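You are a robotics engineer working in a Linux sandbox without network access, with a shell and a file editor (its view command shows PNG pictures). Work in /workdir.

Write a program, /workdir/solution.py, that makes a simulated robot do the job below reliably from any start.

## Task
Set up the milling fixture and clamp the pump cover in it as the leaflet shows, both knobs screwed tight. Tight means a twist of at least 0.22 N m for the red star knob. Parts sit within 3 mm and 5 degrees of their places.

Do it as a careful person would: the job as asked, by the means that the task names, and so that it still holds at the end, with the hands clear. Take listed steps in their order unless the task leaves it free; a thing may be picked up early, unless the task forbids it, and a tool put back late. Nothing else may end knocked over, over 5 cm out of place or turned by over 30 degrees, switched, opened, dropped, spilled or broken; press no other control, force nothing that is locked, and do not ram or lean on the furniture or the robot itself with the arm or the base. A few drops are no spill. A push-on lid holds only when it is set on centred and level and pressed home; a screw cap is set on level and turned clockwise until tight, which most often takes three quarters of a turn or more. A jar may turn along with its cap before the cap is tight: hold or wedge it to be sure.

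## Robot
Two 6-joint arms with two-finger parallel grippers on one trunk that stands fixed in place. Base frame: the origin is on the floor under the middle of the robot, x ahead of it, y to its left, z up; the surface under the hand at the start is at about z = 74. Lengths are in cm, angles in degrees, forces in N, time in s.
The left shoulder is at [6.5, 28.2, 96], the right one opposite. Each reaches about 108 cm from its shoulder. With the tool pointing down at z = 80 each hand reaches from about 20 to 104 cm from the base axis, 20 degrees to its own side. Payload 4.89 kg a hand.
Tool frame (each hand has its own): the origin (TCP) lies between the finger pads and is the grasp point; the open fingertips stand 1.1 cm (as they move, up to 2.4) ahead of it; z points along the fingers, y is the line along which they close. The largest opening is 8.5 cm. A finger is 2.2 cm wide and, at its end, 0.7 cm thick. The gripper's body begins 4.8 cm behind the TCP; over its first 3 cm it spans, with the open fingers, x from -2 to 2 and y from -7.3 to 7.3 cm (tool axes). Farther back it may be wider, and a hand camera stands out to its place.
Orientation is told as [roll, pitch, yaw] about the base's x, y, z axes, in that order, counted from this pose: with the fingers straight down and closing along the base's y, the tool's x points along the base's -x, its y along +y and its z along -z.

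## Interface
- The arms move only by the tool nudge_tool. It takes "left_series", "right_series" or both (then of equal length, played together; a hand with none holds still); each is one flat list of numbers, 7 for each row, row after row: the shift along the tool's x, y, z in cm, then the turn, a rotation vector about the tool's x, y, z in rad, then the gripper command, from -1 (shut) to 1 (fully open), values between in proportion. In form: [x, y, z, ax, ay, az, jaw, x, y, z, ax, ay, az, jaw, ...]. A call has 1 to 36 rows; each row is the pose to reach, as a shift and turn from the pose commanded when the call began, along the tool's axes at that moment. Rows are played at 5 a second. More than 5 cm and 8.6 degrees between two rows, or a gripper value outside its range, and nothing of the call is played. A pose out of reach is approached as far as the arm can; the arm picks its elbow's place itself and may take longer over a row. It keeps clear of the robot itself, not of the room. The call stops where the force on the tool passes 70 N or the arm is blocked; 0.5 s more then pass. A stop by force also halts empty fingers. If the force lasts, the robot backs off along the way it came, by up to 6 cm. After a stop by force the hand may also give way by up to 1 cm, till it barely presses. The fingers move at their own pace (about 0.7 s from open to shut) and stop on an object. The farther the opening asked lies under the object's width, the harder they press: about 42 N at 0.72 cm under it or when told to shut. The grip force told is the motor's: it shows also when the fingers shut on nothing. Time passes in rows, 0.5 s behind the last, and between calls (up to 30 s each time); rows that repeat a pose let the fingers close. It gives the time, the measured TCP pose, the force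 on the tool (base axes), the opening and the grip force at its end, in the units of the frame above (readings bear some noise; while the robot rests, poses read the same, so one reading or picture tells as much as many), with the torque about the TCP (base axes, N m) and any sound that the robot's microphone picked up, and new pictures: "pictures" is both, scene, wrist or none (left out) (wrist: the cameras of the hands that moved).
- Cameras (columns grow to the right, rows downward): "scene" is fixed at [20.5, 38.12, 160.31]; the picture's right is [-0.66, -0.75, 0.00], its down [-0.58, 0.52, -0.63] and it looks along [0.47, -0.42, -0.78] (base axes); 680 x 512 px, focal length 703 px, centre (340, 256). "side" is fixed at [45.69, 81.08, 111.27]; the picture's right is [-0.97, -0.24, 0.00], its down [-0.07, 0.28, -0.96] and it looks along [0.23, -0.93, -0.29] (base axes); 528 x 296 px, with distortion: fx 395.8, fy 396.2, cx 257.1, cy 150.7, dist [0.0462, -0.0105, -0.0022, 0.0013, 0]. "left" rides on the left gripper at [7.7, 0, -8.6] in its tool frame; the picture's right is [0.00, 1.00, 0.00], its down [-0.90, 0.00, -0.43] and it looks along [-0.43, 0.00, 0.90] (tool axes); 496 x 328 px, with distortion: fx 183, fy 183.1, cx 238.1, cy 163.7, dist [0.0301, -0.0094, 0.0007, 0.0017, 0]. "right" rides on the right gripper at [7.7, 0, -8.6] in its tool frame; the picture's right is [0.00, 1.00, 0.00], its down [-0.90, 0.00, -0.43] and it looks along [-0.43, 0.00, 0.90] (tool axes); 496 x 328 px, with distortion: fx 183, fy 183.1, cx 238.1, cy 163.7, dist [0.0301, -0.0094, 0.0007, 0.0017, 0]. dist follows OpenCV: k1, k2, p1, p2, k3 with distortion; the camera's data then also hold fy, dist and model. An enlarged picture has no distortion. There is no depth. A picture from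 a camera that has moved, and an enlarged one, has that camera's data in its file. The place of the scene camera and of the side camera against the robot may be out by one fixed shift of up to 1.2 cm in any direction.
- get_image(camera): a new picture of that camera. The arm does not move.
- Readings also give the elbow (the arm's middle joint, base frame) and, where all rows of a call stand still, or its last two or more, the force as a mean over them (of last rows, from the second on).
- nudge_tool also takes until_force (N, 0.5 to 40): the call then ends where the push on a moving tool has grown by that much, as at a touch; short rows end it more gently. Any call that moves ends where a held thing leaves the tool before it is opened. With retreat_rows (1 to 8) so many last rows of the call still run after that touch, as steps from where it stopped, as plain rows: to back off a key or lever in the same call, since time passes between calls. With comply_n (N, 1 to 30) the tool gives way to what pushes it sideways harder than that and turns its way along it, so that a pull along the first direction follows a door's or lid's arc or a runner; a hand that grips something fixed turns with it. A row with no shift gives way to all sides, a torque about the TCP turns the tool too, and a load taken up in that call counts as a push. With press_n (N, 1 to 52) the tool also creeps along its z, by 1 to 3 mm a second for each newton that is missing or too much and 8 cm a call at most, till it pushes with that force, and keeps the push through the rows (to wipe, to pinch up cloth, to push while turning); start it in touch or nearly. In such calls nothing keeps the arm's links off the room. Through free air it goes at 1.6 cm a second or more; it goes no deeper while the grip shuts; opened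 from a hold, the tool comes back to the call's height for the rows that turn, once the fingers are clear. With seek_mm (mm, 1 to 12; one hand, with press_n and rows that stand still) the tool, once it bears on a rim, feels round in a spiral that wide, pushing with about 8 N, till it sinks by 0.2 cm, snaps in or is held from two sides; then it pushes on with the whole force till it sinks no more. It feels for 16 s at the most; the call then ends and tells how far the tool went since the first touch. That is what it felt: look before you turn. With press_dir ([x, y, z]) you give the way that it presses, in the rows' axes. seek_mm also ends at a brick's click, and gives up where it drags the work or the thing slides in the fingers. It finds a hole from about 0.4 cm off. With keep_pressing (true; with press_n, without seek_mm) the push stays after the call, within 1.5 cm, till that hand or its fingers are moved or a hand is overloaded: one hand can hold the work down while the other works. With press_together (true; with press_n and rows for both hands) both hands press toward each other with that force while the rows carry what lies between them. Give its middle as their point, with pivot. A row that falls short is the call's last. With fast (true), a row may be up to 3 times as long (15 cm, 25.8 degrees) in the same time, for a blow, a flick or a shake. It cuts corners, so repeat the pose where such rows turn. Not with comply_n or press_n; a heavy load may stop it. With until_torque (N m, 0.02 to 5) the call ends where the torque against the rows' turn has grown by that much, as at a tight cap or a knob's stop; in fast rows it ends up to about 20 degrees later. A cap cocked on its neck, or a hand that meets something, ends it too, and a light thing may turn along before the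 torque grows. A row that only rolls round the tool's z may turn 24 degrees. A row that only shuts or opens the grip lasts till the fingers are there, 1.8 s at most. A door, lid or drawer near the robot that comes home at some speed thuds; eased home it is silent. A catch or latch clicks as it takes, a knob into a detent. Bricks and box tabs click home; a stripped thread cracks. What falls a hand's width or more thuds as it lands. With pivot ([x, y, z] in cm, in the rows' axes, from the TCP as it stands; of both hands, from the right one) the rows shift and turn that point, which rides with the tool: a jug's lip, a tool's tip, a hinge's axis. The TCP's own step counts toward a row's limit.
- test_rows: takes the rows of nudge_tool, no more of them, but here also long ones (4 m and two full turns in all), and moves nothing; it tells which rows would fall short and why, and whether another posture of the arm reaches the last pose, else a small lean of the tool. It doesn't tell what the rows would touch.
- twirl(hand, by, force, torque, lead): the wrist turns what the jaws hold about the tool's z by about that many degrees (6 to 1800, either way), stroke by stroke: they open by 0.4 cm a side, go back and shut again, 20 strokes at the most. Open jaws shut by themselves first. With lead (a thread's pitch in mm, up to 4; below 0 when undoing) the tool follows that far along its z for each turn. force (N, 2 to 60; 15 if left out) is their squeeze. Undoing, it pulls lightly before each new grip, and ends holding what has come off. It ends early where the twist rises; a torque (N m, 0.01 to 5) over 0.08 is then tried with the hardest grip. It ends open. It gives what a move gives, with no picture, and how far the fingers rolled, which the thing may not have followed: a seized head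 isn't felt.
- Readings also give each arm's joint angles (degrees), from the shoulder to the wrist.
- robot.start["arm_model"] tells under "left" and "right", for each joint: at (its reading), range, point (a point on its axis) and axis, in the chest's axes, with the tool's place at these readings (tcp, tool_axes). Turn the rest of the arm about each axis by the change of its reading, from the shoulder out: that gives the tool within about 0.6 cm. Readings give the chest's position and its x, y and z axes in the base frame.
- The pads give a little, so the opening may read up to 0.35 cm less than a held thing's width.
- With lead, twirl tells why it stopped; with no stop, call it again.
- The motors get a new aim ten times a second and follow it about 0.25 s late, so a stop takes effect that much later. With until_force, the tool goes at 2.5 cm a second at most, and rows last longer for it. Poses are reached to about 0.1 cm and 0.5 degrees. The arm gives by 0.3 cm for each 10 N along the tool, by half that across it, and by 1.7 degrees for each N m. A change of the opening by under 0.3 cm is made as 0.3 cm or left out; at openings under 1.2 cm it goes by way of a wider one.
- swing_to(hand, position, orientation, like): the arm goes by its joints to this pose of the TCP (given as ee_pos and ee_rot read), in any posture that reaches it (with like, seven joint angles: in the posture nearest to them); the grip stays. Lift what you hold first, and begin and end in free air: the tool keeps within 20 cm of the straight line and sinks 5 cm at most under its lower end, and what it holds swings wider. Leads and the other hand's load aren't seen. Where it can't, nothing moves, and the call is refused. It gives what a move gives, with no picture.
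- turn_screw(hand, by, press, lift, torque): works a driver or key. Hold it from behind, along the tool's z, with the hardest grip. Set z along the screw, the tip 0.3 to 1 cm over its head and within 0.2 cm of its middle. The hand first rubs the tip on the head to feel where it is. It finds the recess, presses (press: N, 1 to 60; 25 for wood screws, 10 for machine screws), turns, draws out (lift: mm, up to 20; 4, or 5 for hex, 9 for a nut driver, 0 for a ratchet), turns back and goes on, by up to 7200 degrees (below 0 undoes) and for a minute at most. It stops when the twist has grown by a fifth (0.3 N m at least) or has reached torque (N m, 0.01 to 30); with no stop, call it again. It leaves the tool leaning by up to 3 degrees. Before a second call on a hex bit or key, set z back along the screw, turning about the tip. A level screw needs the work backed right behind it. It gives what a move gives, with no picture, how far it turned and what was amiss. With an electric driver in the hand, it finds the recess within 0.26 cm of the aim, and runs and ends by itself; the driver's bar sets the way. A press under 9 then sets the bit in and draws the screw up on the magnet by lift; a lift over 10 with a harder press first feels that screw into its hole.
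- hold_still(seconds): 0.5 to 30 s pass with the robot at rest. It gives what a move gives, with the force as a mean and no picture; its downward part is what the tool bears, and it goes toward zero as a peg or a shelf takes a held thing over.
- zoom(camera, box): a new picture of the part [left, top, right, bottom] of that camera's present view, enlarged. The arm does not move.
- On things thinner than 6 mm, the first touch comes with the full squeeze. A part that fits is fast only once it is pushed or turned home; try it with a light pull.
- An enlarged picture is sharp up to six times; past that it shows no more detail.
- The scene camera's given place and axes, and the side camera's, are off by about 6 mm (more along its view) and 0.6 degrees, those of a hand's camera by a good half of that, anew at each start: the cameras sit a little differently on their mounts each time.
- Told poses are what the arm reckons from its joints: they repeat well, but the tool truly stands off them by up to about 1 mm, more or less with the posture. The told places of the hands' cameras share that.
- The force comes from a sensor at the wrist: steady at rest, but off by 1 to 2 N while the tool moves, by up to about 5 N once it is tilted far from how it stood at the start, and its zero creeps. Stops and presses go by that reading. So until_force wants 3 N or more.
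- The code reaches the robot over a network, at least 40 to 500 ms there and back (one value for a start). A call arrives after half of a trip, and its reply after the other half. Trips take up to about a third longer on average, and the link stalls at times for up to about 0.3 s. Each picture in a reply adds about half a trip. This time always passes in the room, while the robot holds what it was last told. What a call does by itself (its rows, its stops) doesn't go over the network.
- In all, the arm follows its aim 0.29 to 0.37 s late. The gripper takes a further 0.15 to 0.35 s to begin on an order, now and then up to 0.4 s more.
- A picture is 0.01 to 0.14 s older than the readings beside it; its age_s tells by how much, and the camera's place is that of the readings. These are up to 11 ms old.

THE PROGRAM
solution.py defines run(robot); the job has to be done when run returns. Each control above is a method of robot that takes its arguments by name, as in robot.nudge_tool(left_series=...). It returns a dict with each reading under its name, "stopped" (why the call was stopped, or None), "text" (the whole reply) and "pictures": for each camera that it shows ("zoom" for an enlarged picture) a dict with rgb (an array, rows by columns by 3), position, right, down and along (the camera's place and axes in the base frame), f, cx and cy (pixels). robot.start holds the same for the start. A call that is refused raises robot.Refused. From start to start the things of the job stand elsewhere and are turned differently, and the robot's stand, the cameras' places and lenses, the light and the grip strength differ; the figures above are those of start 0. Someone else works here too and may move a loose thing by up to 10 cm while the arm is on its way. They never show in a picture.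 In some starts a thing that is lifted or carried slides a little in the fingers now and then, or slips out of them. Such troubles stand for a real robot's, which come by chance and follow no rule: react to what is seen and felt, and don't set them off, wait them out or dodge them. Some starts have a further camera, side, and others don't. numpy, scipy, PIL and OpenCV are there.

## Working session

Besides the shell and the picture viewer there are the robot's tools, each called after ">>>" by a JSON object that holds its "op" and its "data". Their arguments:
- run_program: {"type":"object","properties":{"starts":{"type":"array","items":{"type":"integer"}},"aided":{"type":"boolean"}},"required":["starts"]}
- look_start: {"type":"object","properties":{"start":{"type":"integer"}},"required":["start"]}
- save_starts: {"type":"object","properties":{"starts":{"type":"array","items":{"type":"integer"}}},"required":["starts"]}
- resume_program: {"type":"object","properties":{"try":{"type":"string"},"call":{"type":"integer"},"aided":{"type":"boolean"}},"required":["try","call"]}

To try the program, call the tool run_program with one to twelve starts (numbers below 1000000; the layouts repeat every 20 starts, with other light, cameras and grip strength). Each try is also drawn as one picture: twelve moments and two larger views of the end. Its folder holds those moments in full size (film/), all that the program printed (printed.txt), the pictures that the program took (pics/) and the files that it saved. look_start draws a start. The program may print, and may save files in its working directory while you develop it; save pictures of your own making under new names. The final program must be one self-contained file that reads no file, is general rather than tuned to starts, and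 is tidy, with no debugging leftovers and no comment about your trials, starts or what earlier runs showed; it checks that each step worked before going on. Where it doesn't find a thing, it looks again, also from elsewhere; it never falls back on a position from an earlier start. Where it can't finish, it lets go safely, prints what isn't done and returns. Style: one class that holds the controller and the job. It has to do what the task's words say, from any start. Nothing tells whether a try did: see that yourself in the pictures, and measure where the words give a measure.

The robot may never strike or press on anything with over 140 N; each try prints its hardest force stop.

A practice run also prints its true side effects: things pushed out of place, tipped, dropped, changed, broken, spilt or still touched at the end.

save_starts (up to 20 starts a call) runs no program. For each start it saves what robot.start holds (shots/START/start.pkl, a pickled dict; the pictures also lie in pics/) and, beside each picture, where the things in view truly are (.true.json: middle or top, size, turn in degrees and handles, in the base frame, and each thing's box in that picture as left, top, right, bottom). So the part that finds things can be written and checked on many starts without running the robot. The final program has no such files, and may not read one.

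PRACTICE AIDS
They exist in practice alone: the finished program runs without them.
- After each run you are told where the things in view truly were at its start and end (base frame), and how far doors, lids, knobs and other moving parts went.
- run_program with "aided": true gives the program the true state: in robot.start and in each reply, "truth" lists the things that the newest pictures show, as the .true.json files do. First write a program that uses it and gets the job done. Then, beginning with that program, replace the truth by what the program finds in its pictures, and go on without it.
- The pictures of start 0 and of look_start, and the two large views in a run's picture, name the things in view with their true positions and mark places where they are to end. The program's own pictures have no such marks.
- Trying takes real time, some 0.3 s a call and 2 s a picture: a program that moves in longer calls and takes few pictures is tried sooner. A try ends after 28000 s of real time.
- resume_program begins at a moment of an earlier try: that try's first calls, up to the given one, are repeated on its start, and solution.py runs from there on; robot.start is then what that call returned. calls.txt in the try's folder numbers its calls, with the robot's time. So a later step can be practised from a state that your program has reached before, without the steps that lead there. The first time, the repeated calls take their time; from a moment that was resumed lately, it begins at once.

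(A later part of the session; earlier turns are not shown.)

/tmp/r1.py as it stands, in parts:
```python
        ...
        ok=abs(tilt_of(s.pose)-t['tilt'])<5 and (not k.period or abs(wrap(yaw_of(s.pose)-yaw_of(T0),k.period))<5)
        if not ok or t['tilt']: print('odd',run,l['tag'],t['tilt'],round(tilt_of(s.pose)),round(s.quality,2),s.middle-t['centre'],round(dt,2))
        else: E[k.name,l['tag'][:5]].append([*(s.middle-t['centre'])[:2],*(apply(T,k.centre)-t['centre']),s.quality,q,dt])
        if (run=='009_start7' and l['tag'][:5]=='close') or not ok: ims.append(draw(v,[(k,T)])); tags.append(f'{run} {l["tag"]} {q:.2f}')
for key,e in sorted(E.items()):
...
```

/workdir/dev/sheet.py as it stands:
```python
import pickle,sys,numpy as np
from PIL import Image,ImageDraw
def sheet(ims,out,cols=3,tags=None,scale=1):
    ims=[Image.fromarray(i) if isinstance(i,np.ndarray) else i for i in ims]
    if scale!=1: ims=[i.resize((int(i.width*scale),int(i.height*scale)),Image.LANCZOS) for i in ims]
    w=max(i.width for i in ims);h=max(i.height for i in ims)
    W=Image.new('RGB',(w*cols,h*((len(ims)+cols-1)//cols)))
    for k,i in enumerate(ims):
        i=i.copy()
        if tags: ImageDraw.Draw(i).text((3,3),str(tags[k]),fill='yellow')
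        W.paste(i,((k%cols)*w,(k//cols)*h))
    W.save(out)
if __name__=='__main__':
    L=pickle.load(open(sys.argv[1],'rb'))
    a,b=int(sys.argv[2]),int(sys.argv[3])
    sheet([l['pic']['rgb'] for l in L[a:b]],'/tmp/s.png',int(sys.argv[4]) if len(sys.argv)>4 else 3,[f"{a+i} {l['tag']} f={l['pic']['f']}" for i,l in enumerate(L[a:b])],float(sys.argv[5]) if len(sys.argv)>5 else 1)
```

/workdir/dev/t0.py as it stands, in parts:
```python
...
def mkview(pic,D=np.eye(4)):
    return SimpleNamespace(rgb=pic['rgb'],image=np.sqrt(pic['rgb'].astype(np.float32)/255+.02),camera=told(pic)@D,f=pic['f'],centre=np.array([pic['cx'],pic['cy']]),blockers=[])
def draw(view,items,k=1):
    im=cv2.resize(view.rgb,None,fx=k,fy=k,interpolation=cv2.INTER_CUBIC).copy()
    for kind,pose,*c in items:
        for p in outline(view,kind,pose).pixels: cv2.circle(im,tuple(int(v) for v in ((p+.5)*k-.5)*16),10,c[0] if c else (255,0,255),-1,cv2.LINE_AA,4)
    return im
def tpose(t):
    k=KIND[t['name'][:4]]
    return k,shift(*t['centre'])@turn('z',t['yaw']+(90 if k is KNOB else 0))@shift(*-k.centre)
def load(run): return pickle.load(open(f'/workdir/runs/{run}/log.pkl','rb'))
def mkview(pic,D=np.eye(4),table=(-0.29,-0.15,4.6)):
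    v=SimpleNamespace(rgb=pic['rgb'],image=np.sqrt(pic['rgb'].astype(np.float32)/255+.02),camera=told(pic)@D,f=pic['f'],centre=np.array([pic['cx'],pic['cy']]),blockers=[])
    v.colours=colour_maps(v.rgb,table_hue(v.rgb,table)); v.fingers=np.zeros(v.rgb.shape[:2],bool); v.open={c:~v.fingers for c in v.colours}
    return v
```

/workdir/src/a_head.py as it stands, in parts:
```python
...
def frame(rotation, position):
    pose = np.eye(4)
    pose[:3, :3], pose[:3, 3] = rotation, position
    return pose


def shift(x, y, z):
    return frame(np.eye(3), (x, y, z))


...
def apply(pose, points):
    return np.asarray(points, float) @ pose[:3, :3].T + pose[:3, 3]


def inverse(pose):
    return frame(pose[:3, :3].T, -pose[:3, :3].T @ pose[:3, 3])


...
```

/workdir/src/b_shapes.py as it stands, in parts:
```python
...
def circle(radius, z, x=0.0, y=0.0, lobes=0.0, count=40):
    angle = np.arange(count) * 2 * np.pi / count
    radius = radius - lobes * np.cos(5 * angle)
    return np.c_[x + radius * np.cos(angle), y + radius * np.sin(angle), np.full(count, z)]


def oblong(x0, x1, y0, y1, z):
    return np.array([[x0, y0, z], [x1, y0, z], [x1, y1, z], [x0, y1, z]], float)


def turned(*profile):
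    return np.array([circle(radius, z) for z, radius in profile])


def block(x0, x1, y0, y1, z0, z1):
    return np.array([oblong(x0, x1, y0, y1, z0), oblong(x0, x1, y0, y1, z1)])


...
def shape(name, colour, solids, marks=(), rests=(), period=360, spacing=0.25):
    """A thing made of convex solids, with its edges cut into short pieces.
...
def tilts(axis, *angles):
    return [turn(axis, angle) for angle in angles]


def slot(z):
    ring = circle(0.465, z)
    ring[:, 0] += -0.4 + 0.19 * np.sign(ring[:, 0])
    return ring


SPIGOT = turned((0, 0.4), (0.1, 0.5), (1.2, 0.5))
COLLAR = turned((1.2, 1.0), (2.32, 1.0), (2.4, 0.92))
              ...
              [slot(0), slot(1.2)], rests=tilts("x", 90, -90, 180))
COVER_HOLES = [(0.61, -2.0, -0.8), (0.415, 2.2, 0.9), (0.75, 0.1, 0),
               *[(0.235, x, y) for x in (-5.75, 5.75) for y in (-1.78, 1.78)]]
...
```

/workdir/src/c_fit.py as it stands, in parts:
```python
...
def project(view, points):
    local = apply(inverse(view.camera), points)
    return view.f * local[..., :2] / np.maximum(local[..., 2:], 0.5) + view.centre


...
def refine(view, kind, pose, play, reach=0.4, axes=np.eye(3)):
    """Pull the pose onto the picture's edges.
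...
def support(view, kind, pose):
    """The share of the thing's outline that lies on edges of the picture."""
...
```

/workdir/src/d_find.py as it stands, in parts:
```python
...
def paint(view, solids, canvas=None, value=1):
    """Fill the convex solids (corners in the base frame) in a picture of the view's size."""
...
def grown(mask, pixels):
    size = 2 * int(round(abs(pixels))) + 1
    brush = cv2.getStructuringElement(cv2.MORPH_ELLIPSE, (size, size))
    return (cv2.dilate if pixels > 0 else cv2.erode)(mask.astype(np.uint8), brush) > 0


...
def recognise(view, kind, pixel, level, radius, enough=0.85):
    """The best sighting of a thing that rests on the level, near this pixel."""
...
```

```bash
cd /workdir; python3 - <<'EOF'
s=open('src/b_shapes.py').read()
a=s.index('SPIGOT = '); b=s.index('COVER_HOLES')
s=s[:a]+'''SPIGOT = turned((0, 0.4), (0.1, 0.5), (1.4, 0.5))
COLLAR = turned((1.4, 1.0), (2.52, 1.0), (2.6, 0.92))
PAD = shape("rest pad", "black", [SPIGOT, turned((1.4, 1.2), (2.92, 1.2), (3.0, 1.12))],
            rests=tilts("y", 62, 90, 180), period=0)
POST = shape("heel post", "grey", [SPIGOT, turned((1.4, 0.9), (4.5, 0.9), (4.58, 0.82))],
             rests=tilts("y", 90, 180), period=0)
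LARGE_PIN = shape("large pin", "yellow", [SPIGOT, COLLAR, turned((2.6, 0.6), (4.1, 0.6), (4.6, 0.38))],
                  rests=tilts("y", 69, 90, 105), period=0)
SMALL_PIN = shape("small pin", "blue", [SPIGOT, COLLAR, turned((2.6, 0.4), (4.1, 0.4), (4.6, 0.18))],
                  rests=tilts("y", 69, 90, 111), period=0)
WASHER = shape("washer", "yellow", [turned((0, 1.09), (0.06, 1.15), (0.72, 1.15), (0.78, 1.09))],
               [circle(0.52, 0), circle(0.52, 0.78)], rests=tilts("y", 90), period=0)
KNOB = shape("star knob", "red",
             [turned((0, 0.85), (1.2, 0.95)),
              np.array([circle(1.69 * k, z, lobes=0.195 * k, count=60) for z, k in ((1.2, 1), (2.18, 1), (2.36, 0.9))])],
             [circle(0.43, 0), circle(0.43, 2.36), circle(0.55, 2.36)], rests=tilts("y", 58, 90, 180), period=72)
STRAP = shape("strap", "black", [np.array([oblong(x, 3.73, -1.18, 1.18, z)
                                           for x, z in ((-3.73, 0), (-3.73, 0.5), (-2.2, 1.2))])],
              [slot(0), slot(1.2)], rests=tilts("x", 90, -90, 180))
'''+s[b:]
s=s.replace("ring = circle(0.465, z)","ring = circle(0.475, z)").replace("-0.4 + 0.19","-0.42 + 0.19")
open('src/b_shapes.py','w').write(s)
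s=open('/tmp/r1.py').read()
s=s.replace("        if not ok or t['tilt']:","""        import copy
        alt=[]
        for r in k.rests:
            kk=copy.copy(k); kk.rests=[r]
            if k in(PAD,POST,STRAP,KNOB) : alt.append(recognise(v,kk,project(v,np.array(t['centre'])+(.4,-.3,0)),74,1.2).quality)
        if alt and not t['tilt']: A[k.name,l['tag'][:5]].append(np.array(alt[1:])-alt[0])
        if not ok or t['tilt']:""").replace("ims=[];","A=defaultdict(list); ims=[];").replace("if (run=='009_start7' and l['tag'][:5]=='close') or not ok:","if (run=='009_start7' and l['tag'][:5]=='close'):")
s+="for key,e in sorted(A.items()): print(key,np.max(e,0),np.mean(e,0))\n"
open('/tmp/r1.py','w').write(s)
EOF
time python3 /tmp/r1.py
```

```text
odd 009_start10 hover rest pad 180 180 0.89 [ 0.046 -0.052 -0.003] 0.35
odd 009_start10 close rest pad 180 180 0.89 [ 0.016 -0.023 -0.011] 0.38
odd 009_start10 hover strap clamp 0 180 0.87 [-0.057 -0.109  0.012] 0.95
odd 009_start12 hover strap clamp 0 180 0.82 [-0.098  0.03   0.006] 0.97
odd 009_start3 hover heel post 90 90 0.86 [ 0.08   0.034 -0.002] 0.24
odd 009_start3 close heel post 90 90 0.88 [0.042 0.091 0.007] 0.27
odd 009_start7 hover large locating pin 75 69 0.83 [0.005 0.1   0.058] 0.74
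odd 009_start7 close large locating pin 75 69 0.79 [-0.02   0.119  0.059] 0.81
odd 009_start7 hover strap clamp 0 180 0.84 [ 0.121 -0.085  0.008] 1.0
odd 009_start9 hover rest pad 180 180 0.78 [ 0.062  0.007 -0.01 ] 0.36
odd 009_start9 close rest pad 180 180 0.77 [ 0.057  0.037 -0.043] 0.4
heel post   close 11 mean [0.03 0.02 0.03 0.02 0.01 0.72 0.72 0.29] sd [0.05 0.06 0.05 0.06 0.02] minq 0.67
heel post   hover 11 mean [0.03 0.01 0.01 0.01 0.06 0.74 0.75 0.27] sd [0.05 0.06 0.06 0.06 0.05] minq 0.71
large pin   close 5 mean [ 0.04  0.04  0.05  0.04 -0.02  0.84  0.84  0.62] sd [0.04 0.03 0.05 0.03 0.01] minq 0.8
large pin   hover 5 mean [ 0.06  0.03  0.06  0.03 -0.03  0.81  0.81  0.7 ] sd [0.03 0.03 0.03 0.03 0.04] minq 0.77
pin stand   hover 6 mean [0.05 0.02 0.05 0.02 0.05 0.95 0.95 0.32] sd [0.05 0.07 0.05 0.07 0.03] minq 0.94
pump cover  close 6 mean [-0.01 -0.03 -0.01 -0.03 -0.02  0.87  0.87  0.98] sd [0.06 0.07 0.06 0.07 0.03] minq 0.84
pump cover  hover 6 mean [ 0.01 -0.03  0.01 -0.03 -0.01  0.89  0.89  0.74] sd [0.07 0.08 0.07 0.08 0.02] minq 0.85
rest pad    close 10 mean [ 0.04  0.04  0.05  0.04 -0.04  0.84  0.84  0.29] sd [0.05 0.07 0.05 0.07 0.04] minq 0.77
rest pad    hover 10 mean [0.06 0.03 0.04 0.03 0.06 0.84 0.84 0.19] sd [0.05 0.06 0.05 0.06 0.06] minq 0.78
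small pin   close 6 mean [ 0.01  0.03  0.02  0.03 -0.02  0.87  0.87  0.29] sd [0.05 0.06 0.06 0.06 0.05] minq 0.78
small pin   hover 6 mean [ 0.03  0.01  0.03  0.01 -0.02  0.8   0.8   0.71] sd [0.06 0.07 0.06 0.07 0.07] minq 0.75
star knob   close 12 mean [-0.05 -0.02 -0.05 -0.02  0.08  0.85  0.85  0.32] sd [0.07 0.05 0.07 0.05 0.02] minq 0.8
star knob   hover 12 mean [-0.02 -0.02 -0.04 -0.02  0.14  0.83  0.84  0.39] sd [0.06 0.05 0.06 0.05 0.05] minq 0.8
strap       close 12 mean [-0.01 -0.02 -0.   -0.02 -0.01  0.86  0.86  0.46] sd [0.09 0.07 0.09 0.07 0.02] minq 0.8
strap       hover 9 mean [-0.   -0.02 -0.   -0.03 -0.    0.86  0.86  0.42] sd [0.08 0.08 0.09 0.07 0.1 ] minq 0.84
washer      close 12 mean [-0.04 -0.03 -0.06 -0.03  0.09  0.84  0.85  0.1 ] sd [0.08 0.08 0.08 0.08 0.03] minq 0.78
washer      hover 12 mean [ 0.   -0.04  0.   -0.04 -0.    0.82  0.82  0.15] sd [0.08 0.09 0.08 0.09 0.04] minq 0.78
('heel post', 'close') [-0.267 -0.281] [-0.371 -0.337]
('heel post', 'hover') [-0.342 -0.092] [-0.38  -0.154]
('rest pad', 'close') [-0.171 -0.292 -0.258] [-0.258 -0.363 -0.328]
('rest pad', 'hover') [-0.175 -0.314 -0.185] [-0.213 -0.368 -0.216]
('star knob', 'close') [-0.278 -0.327 -0.272] [-0.323 -0.392 -0.366]
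('star knob', 'hover') [-0.237 -0.343 -0.22 ] [-0.279 -0.387 -0.257]
('strap', 'close') [-0.321 -0.343 -0.013] [-0.401 -0.4   -0.048]
('strap', 'hover') [-0.205 -0.21   0.033] [-0.338 -0.337 -0.007]
real	2m12.808s
user	2m12.602s
sys	0m0.314s
```

View /tmp/s.png

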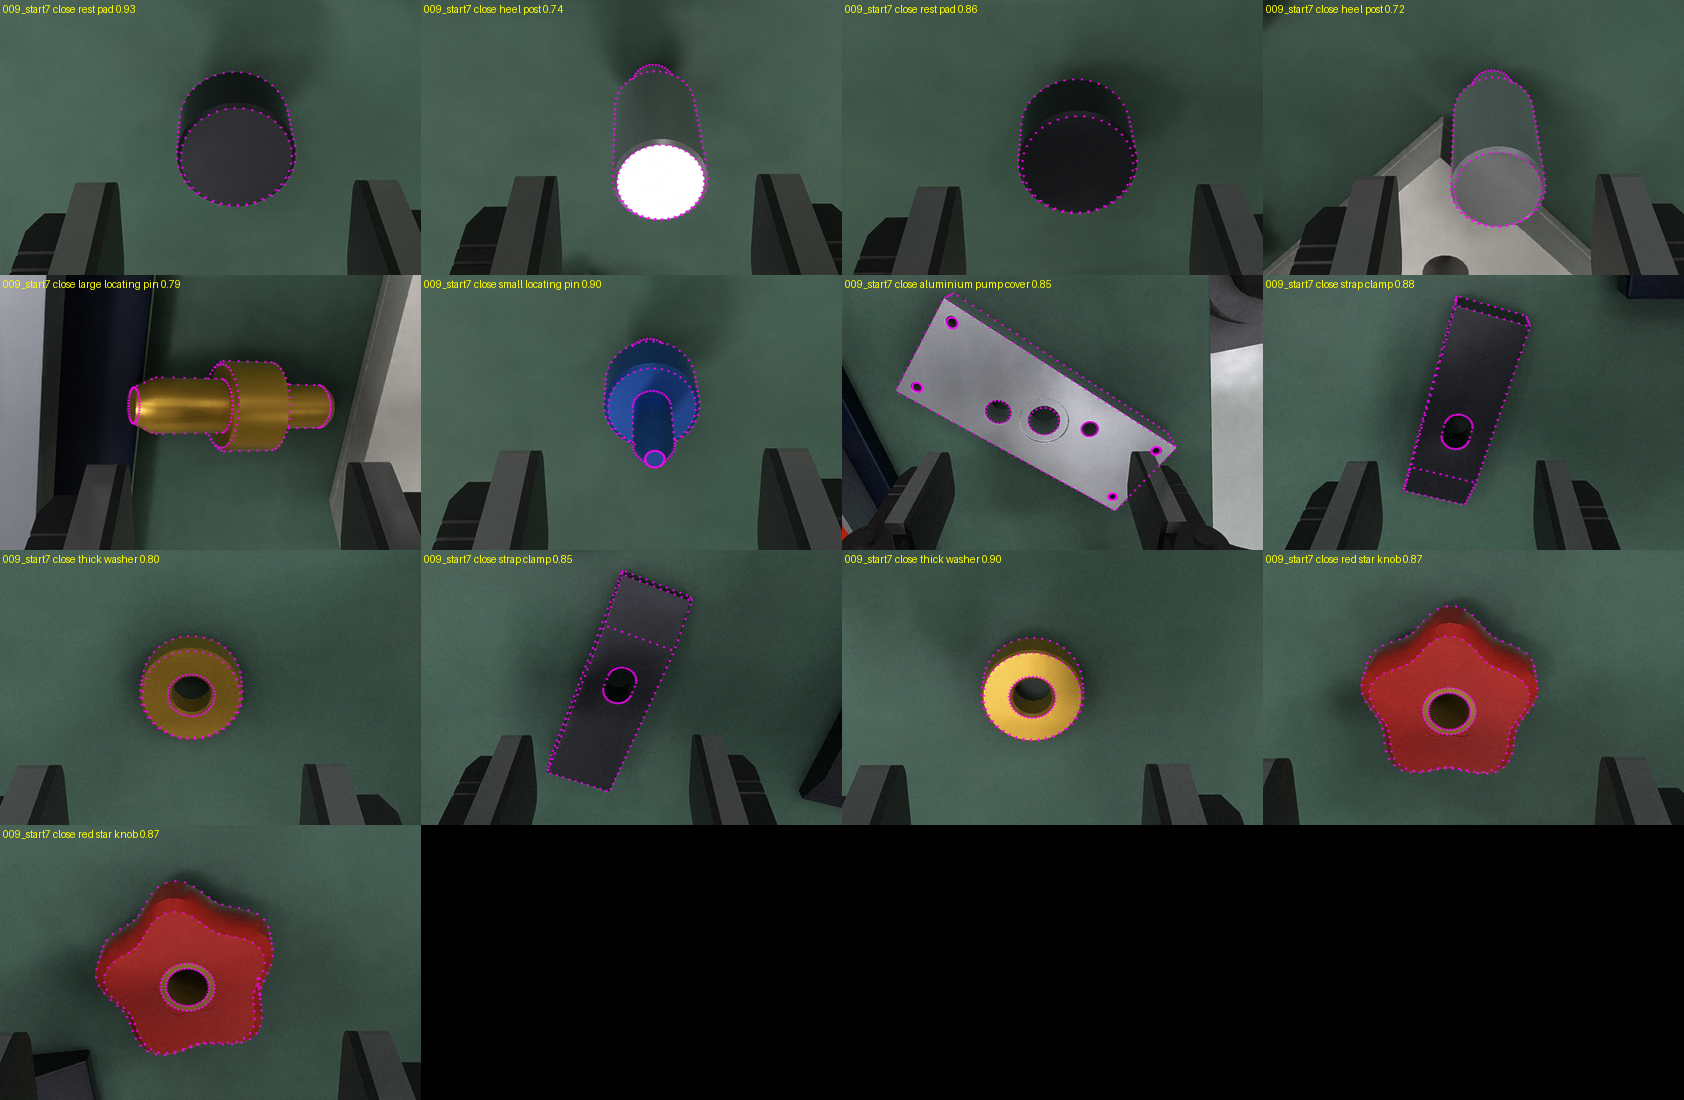

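```bash
cd /workdir; cat > src/e_room.py <<'EOF'
# ---------------------------------------------------------------- the hand and the room round it

def fingertip(opening):
    """How far the fingertips stand ahead of the TCP."""
    return float(np.interp(opening, (0, 1.8, 2.4, 3.5, 5, 6, 8.5), (2.38, 2.42, 2.38, 2.28, 2.05, 1.87, 1.08)))


def finger_boxes(opening):
    """Rows of (x0, x1, y0, y1, z0, z1) in the tool's frame: tip, finger and knuckle, of each side."""
    y, z = opening / 2, fingertip(opening)
    side = np.array([(-1.1, 1.1, y, y + 0.7, z - 0.65, z), (-1.1, 1.1, y, y + 1.35, z - 4.2, z - 0.65),
                     (-1.45, 1.45, y + 0.1, y + 3.4, -4.8, z - 4.0)])
    return np.r_[side, side[:, [0, 1, 3, 2, 4, 5]] * (1, 1, -1, -1, 1, 1)]


HAND_BOXES = np.array([(-2, 2, -7.3, 7.3, -9.9, -4.3), (-5.3, 3.8, -3.8, 3.8, -22, -8.2),
                       (3.8, 9.7, -1.4, 1.4, -11.6, -8.2), (-8, 8, -8, 8, -36, -22)])


def box_corners(box):
    return block(*box).reshape(-1, 3)


EOF
cat >> dev/t0.py <<'EOF'
def tool_of(last,h): return frame(Rotation.from_euler('xyz',last[h+'_ee_rot'],degrees=True).as_matrix()@np.diag([-1.,1,-1]),last[h+'_ee_pos'])
def addfingers(v,tool,w):
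    S=[apply(tool,box_corners(b)) for b in finger_boxes(w)]
    v.blockers=[ConvexHull(c).equations for c in S]; v.fingers=grown(paint(v,S),0.1*v.f/11); v.open={c:~v.fingers for c in v.colours}
EOF
cat > /tmp/h1.py <<'EOF'
exec(open('/workdir/dev/t0.py').read())
CAL=pickle.load(open('/tmp/cal.pkl','rb'))
from collections import defaultdict
E=defaultdict(list); ims=[]; tags=[]
for run in sorted(glob.glob('/workdir/runs/010*')):
    run=run.split('/')[-1]; L=load(run)
    for i,l in enumerate(L):
        if not l['tag'].startswith('held'): continue
        h=l['cam']; v=mkview(l['pic'],CAL[run,h][0]); tool=tool_of(l['last'],h); addfingers(v,tool,l['last'][h+'_gripper_width'])
        t=min([t for t in l['truth'] if t['name'] in l['tag']],key=lambda t:np.linalg.norm(tool[:3,3]-t['centre']))
        k,T0=tpose(t); rel=apply(inverse(tool),t['centre'])
        T0=shift(*(apply(tool,l['rel0']*(0,0,1))-t['centre']))@T0
        c=[]
        for dz in(0,.3,.6,.9,1.2):
            T=refine(v,k,shift(0,0,-dz)@T0,(.15,.05,.3,.3,1.5,1),.25,tool[:3,:3]); c.append((support(v,k,T)-.02*dz,T))
        q,T=max(c,key=lambda c:c[0]); r=inverse(tool)@T; m=apply(r,k.centre); pitch=math.degrees(math.asin(r[0,2]))
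        row=[*(m-rel),m[1],pitch,t['tilt'],q,rel[2]-l['rel0'][2]]
        E[k.name].append(row)
        if abs(m-rel).max()>.2 or q<.55 or abs(abs(pitch)-t['tilt'])>2: print(run,i,k.name,np.array(row).round(2))
        if run=='010_start13' and i%2==0 and len(ims)<12 and k.name not in tags:
            im=draw(v,[(k,T)]); im[cv2.morphologyEx(v.fingers.astype(np.uint8),cv2.MORPH_GRADIENT,np.ones((2,2)))>0]=(0,255,255); ims.append(im); tags.append(k.name)
for key,e in sorted(E.items()):
    e=np.array(e); print(f'{key:11s}',len(e),'med',np.median(e,0).round(2),'sd',(1.48*np.median(abs(e-np.median(e,0)),0))[:5].round(2),'minq',e[:,6].min().round(2))
sheet(ims[:20],'/tmp/s.png',4,tags,.85)
EOF
time python3 /tmp/h1.py
```

```text
010_start11 25 strap [ 0.04 -0.05 -0.1   0.05  2.1   0.    0.78  0.04]
010_start14 27 strap [-0.21  0.01  0.12  0.01  0.99  1.    0.85  0.23]
010_start14 30 washer [-0.05 -0.21 -0.02 -0.12  0.22  0.    0.86 -0.03]
010_start15 6 rest pad [ 0.6   0.01  0.55 -0.02  1.4  90.    0.39  0.34]
010_start15 7 rest pad [ 0.52 -0.03 -0.46 -0.    0.83 90.    0.36  0.31]
010_start4 16 small pin [ 0.09  0.03 -0.03  0.08  0.91  3.    0.66  0.74]
heel post   36 med [ 0.01  0.03 -0.01  0.05  0.23  0.    0.79  0.01] sd [0.06 0.06 0.04 0.04 0.23] minq 0.64
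large pin   20 med [-0.01  0.07  0.01  0.04  0.3   0.    0.86  0.02] sd [0.04 0.07 0.02 0.06 0.14] minq 0.81
pump cover  20 med [-0.02  0.02  0.05  0.02  0.11  0.    0.84  0.  ] sd [0.04 0.06 0.04 0.04 0.3 ] minq 0.76
rest pad    30 med [-0.02  0.03  0.05  0.04  0.2   0.    0.87  0.01] sd [0.06 0.05 0.05 0.05 0.19] minq 0.36
small pin   18 med [-0.02  0.03  0.02  0.04  0.33  0.    0.85  0.02] sd [0.06 0.03 0.02 0.05 0.27] minq 0.66
star knob   37 med [-0.02  0.    0.03  0.03  0.18  1.    0.85 -0.05] sd [0.07 0.1  0.05 0.05 0.18] minq 0.8
strap       34 med [ 0.03  0.01  0.03  0.04 -0.18  0.    0.84  0.02] sd [0.06 0.07 0.07 0.05 0.71] minq 0.66
washer      36 med [ 0.03  0.01 -0.07  0.02  0.34  0.    0.89  0.01] sd [0.08 0.09 0.04 0.07 0.25] minq 0.82
real	0m45.471s
user	0m44.747s
sys	0m0.451s
```

View /tmp/s.png

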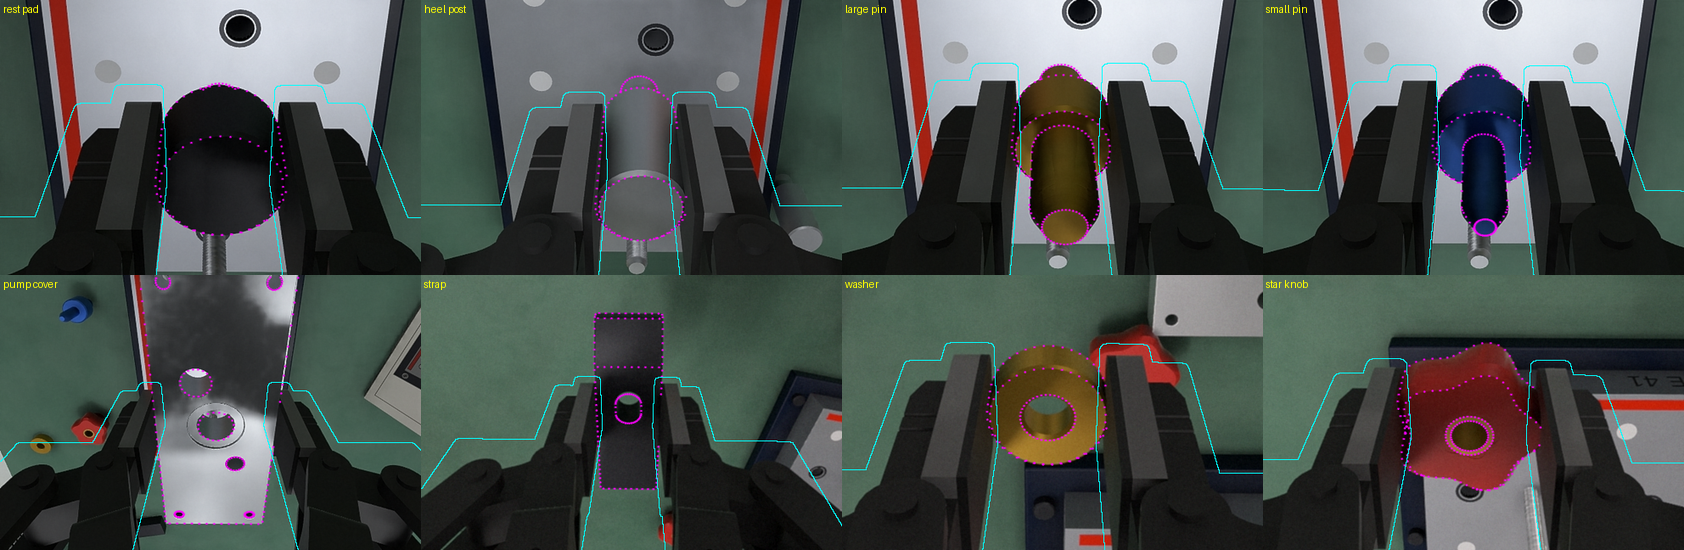

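```bash
cd /workdir; cat > /tmp/q.py <<'EOF'
exec(open('/workdir/dev/t0.py').read())
S=pickle.load(open('/workdir/shots/0/start.pkl','rb'))
m=S['arm_model']['left']; print(m.keys())
for k,v in m.items(): print(k,v)
print(S.keys())
CAL=pickle.load(open('/tmp/cal.pkl','rb'))
run='009_start7'; L=load(run); ims=[]
B=shape('b','black',[block(-16,16,-8,8,-3.4,-2.2),block(-14.2,14.2,-6.2,6.2,-2.2,0)]+[turned((0,.4),(6.05,.4))+(u,0,0) for u in(-8.6,8.6)]+[turned((-2.2,.5),(-1.7,.5))+(u,v,0) for u in(-15.1,15.1) for v in(-5.2,5.2)],spacing=.6)
for i in(4,10,28,15):
    l=L[i]; D,P=CAL[run,l['cam']]; ims.append(draw(mkview(l['pic'],D),[(B,P)],1.5))
sheet(ims,'/tmp/s.png',2)
EOF
python3 /tmp/q.py
```

```text
dict_keys(['at', 'range', 'point', 'axis', 'slides', 'tcp', 'tool_axes'])
at [-2.07, 15.75, 0.0, 81.31, 97.12, 89.99, -2.03]
range [[-170.0, 170.0], [-95.0, 112.0], [0.0, 0.0], [2.0, 164.0], [-66.0, 273.0], [-170.0, 170.0], [-175.0, 175.0]]
point [[6.0, 42.0, 0.0], [6.5, 28.21, 0.0], [6.5, 28.21, 0.0], [17.56, 41.72, 40.9], [56.43, 43.12, 36.08], [56.89, 30.43, 36.08], [66.9, 30.79, 26.09]]
axis [[0.0, 0.0, -1.0], [-0.0362, 0.9993, 0.0], [0.0, 0.0, 0.0], [-0.0362, 0.9993, 0.0], [0.0362, -0.9993, 0.0], [0.9993, 0.0362, 0.0008], [-0.0009, 0.0002, 1.0]]
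slides [False, False, False, False, False, False, False]
tcp [66.91, 30.79, 11.88]
tool_axes [[-1.0, -0.0008, -0.0009], [-0.0008, 1.0, -0.0002], [0.0009, -0.0002, -1.0]]
dict_keys(['stopped', 'text', 't', 'left_ee_pos', 'left_ee_rot', 'left_wrist_force', 'left_ft_torque', 'left_gripper_width', 'left_finger_force', 'left_joint angles', 'left_elbow', 'right_ee_pos', 'right_ee_rot', 'right_wrist_force', 'right_ft_torque', 'right_gripper_width', 'right_finger_force', 'right_joint angles', 'right_elbow', 'chest position', 'chest axes', 'pictures', 'arm_model'])
```

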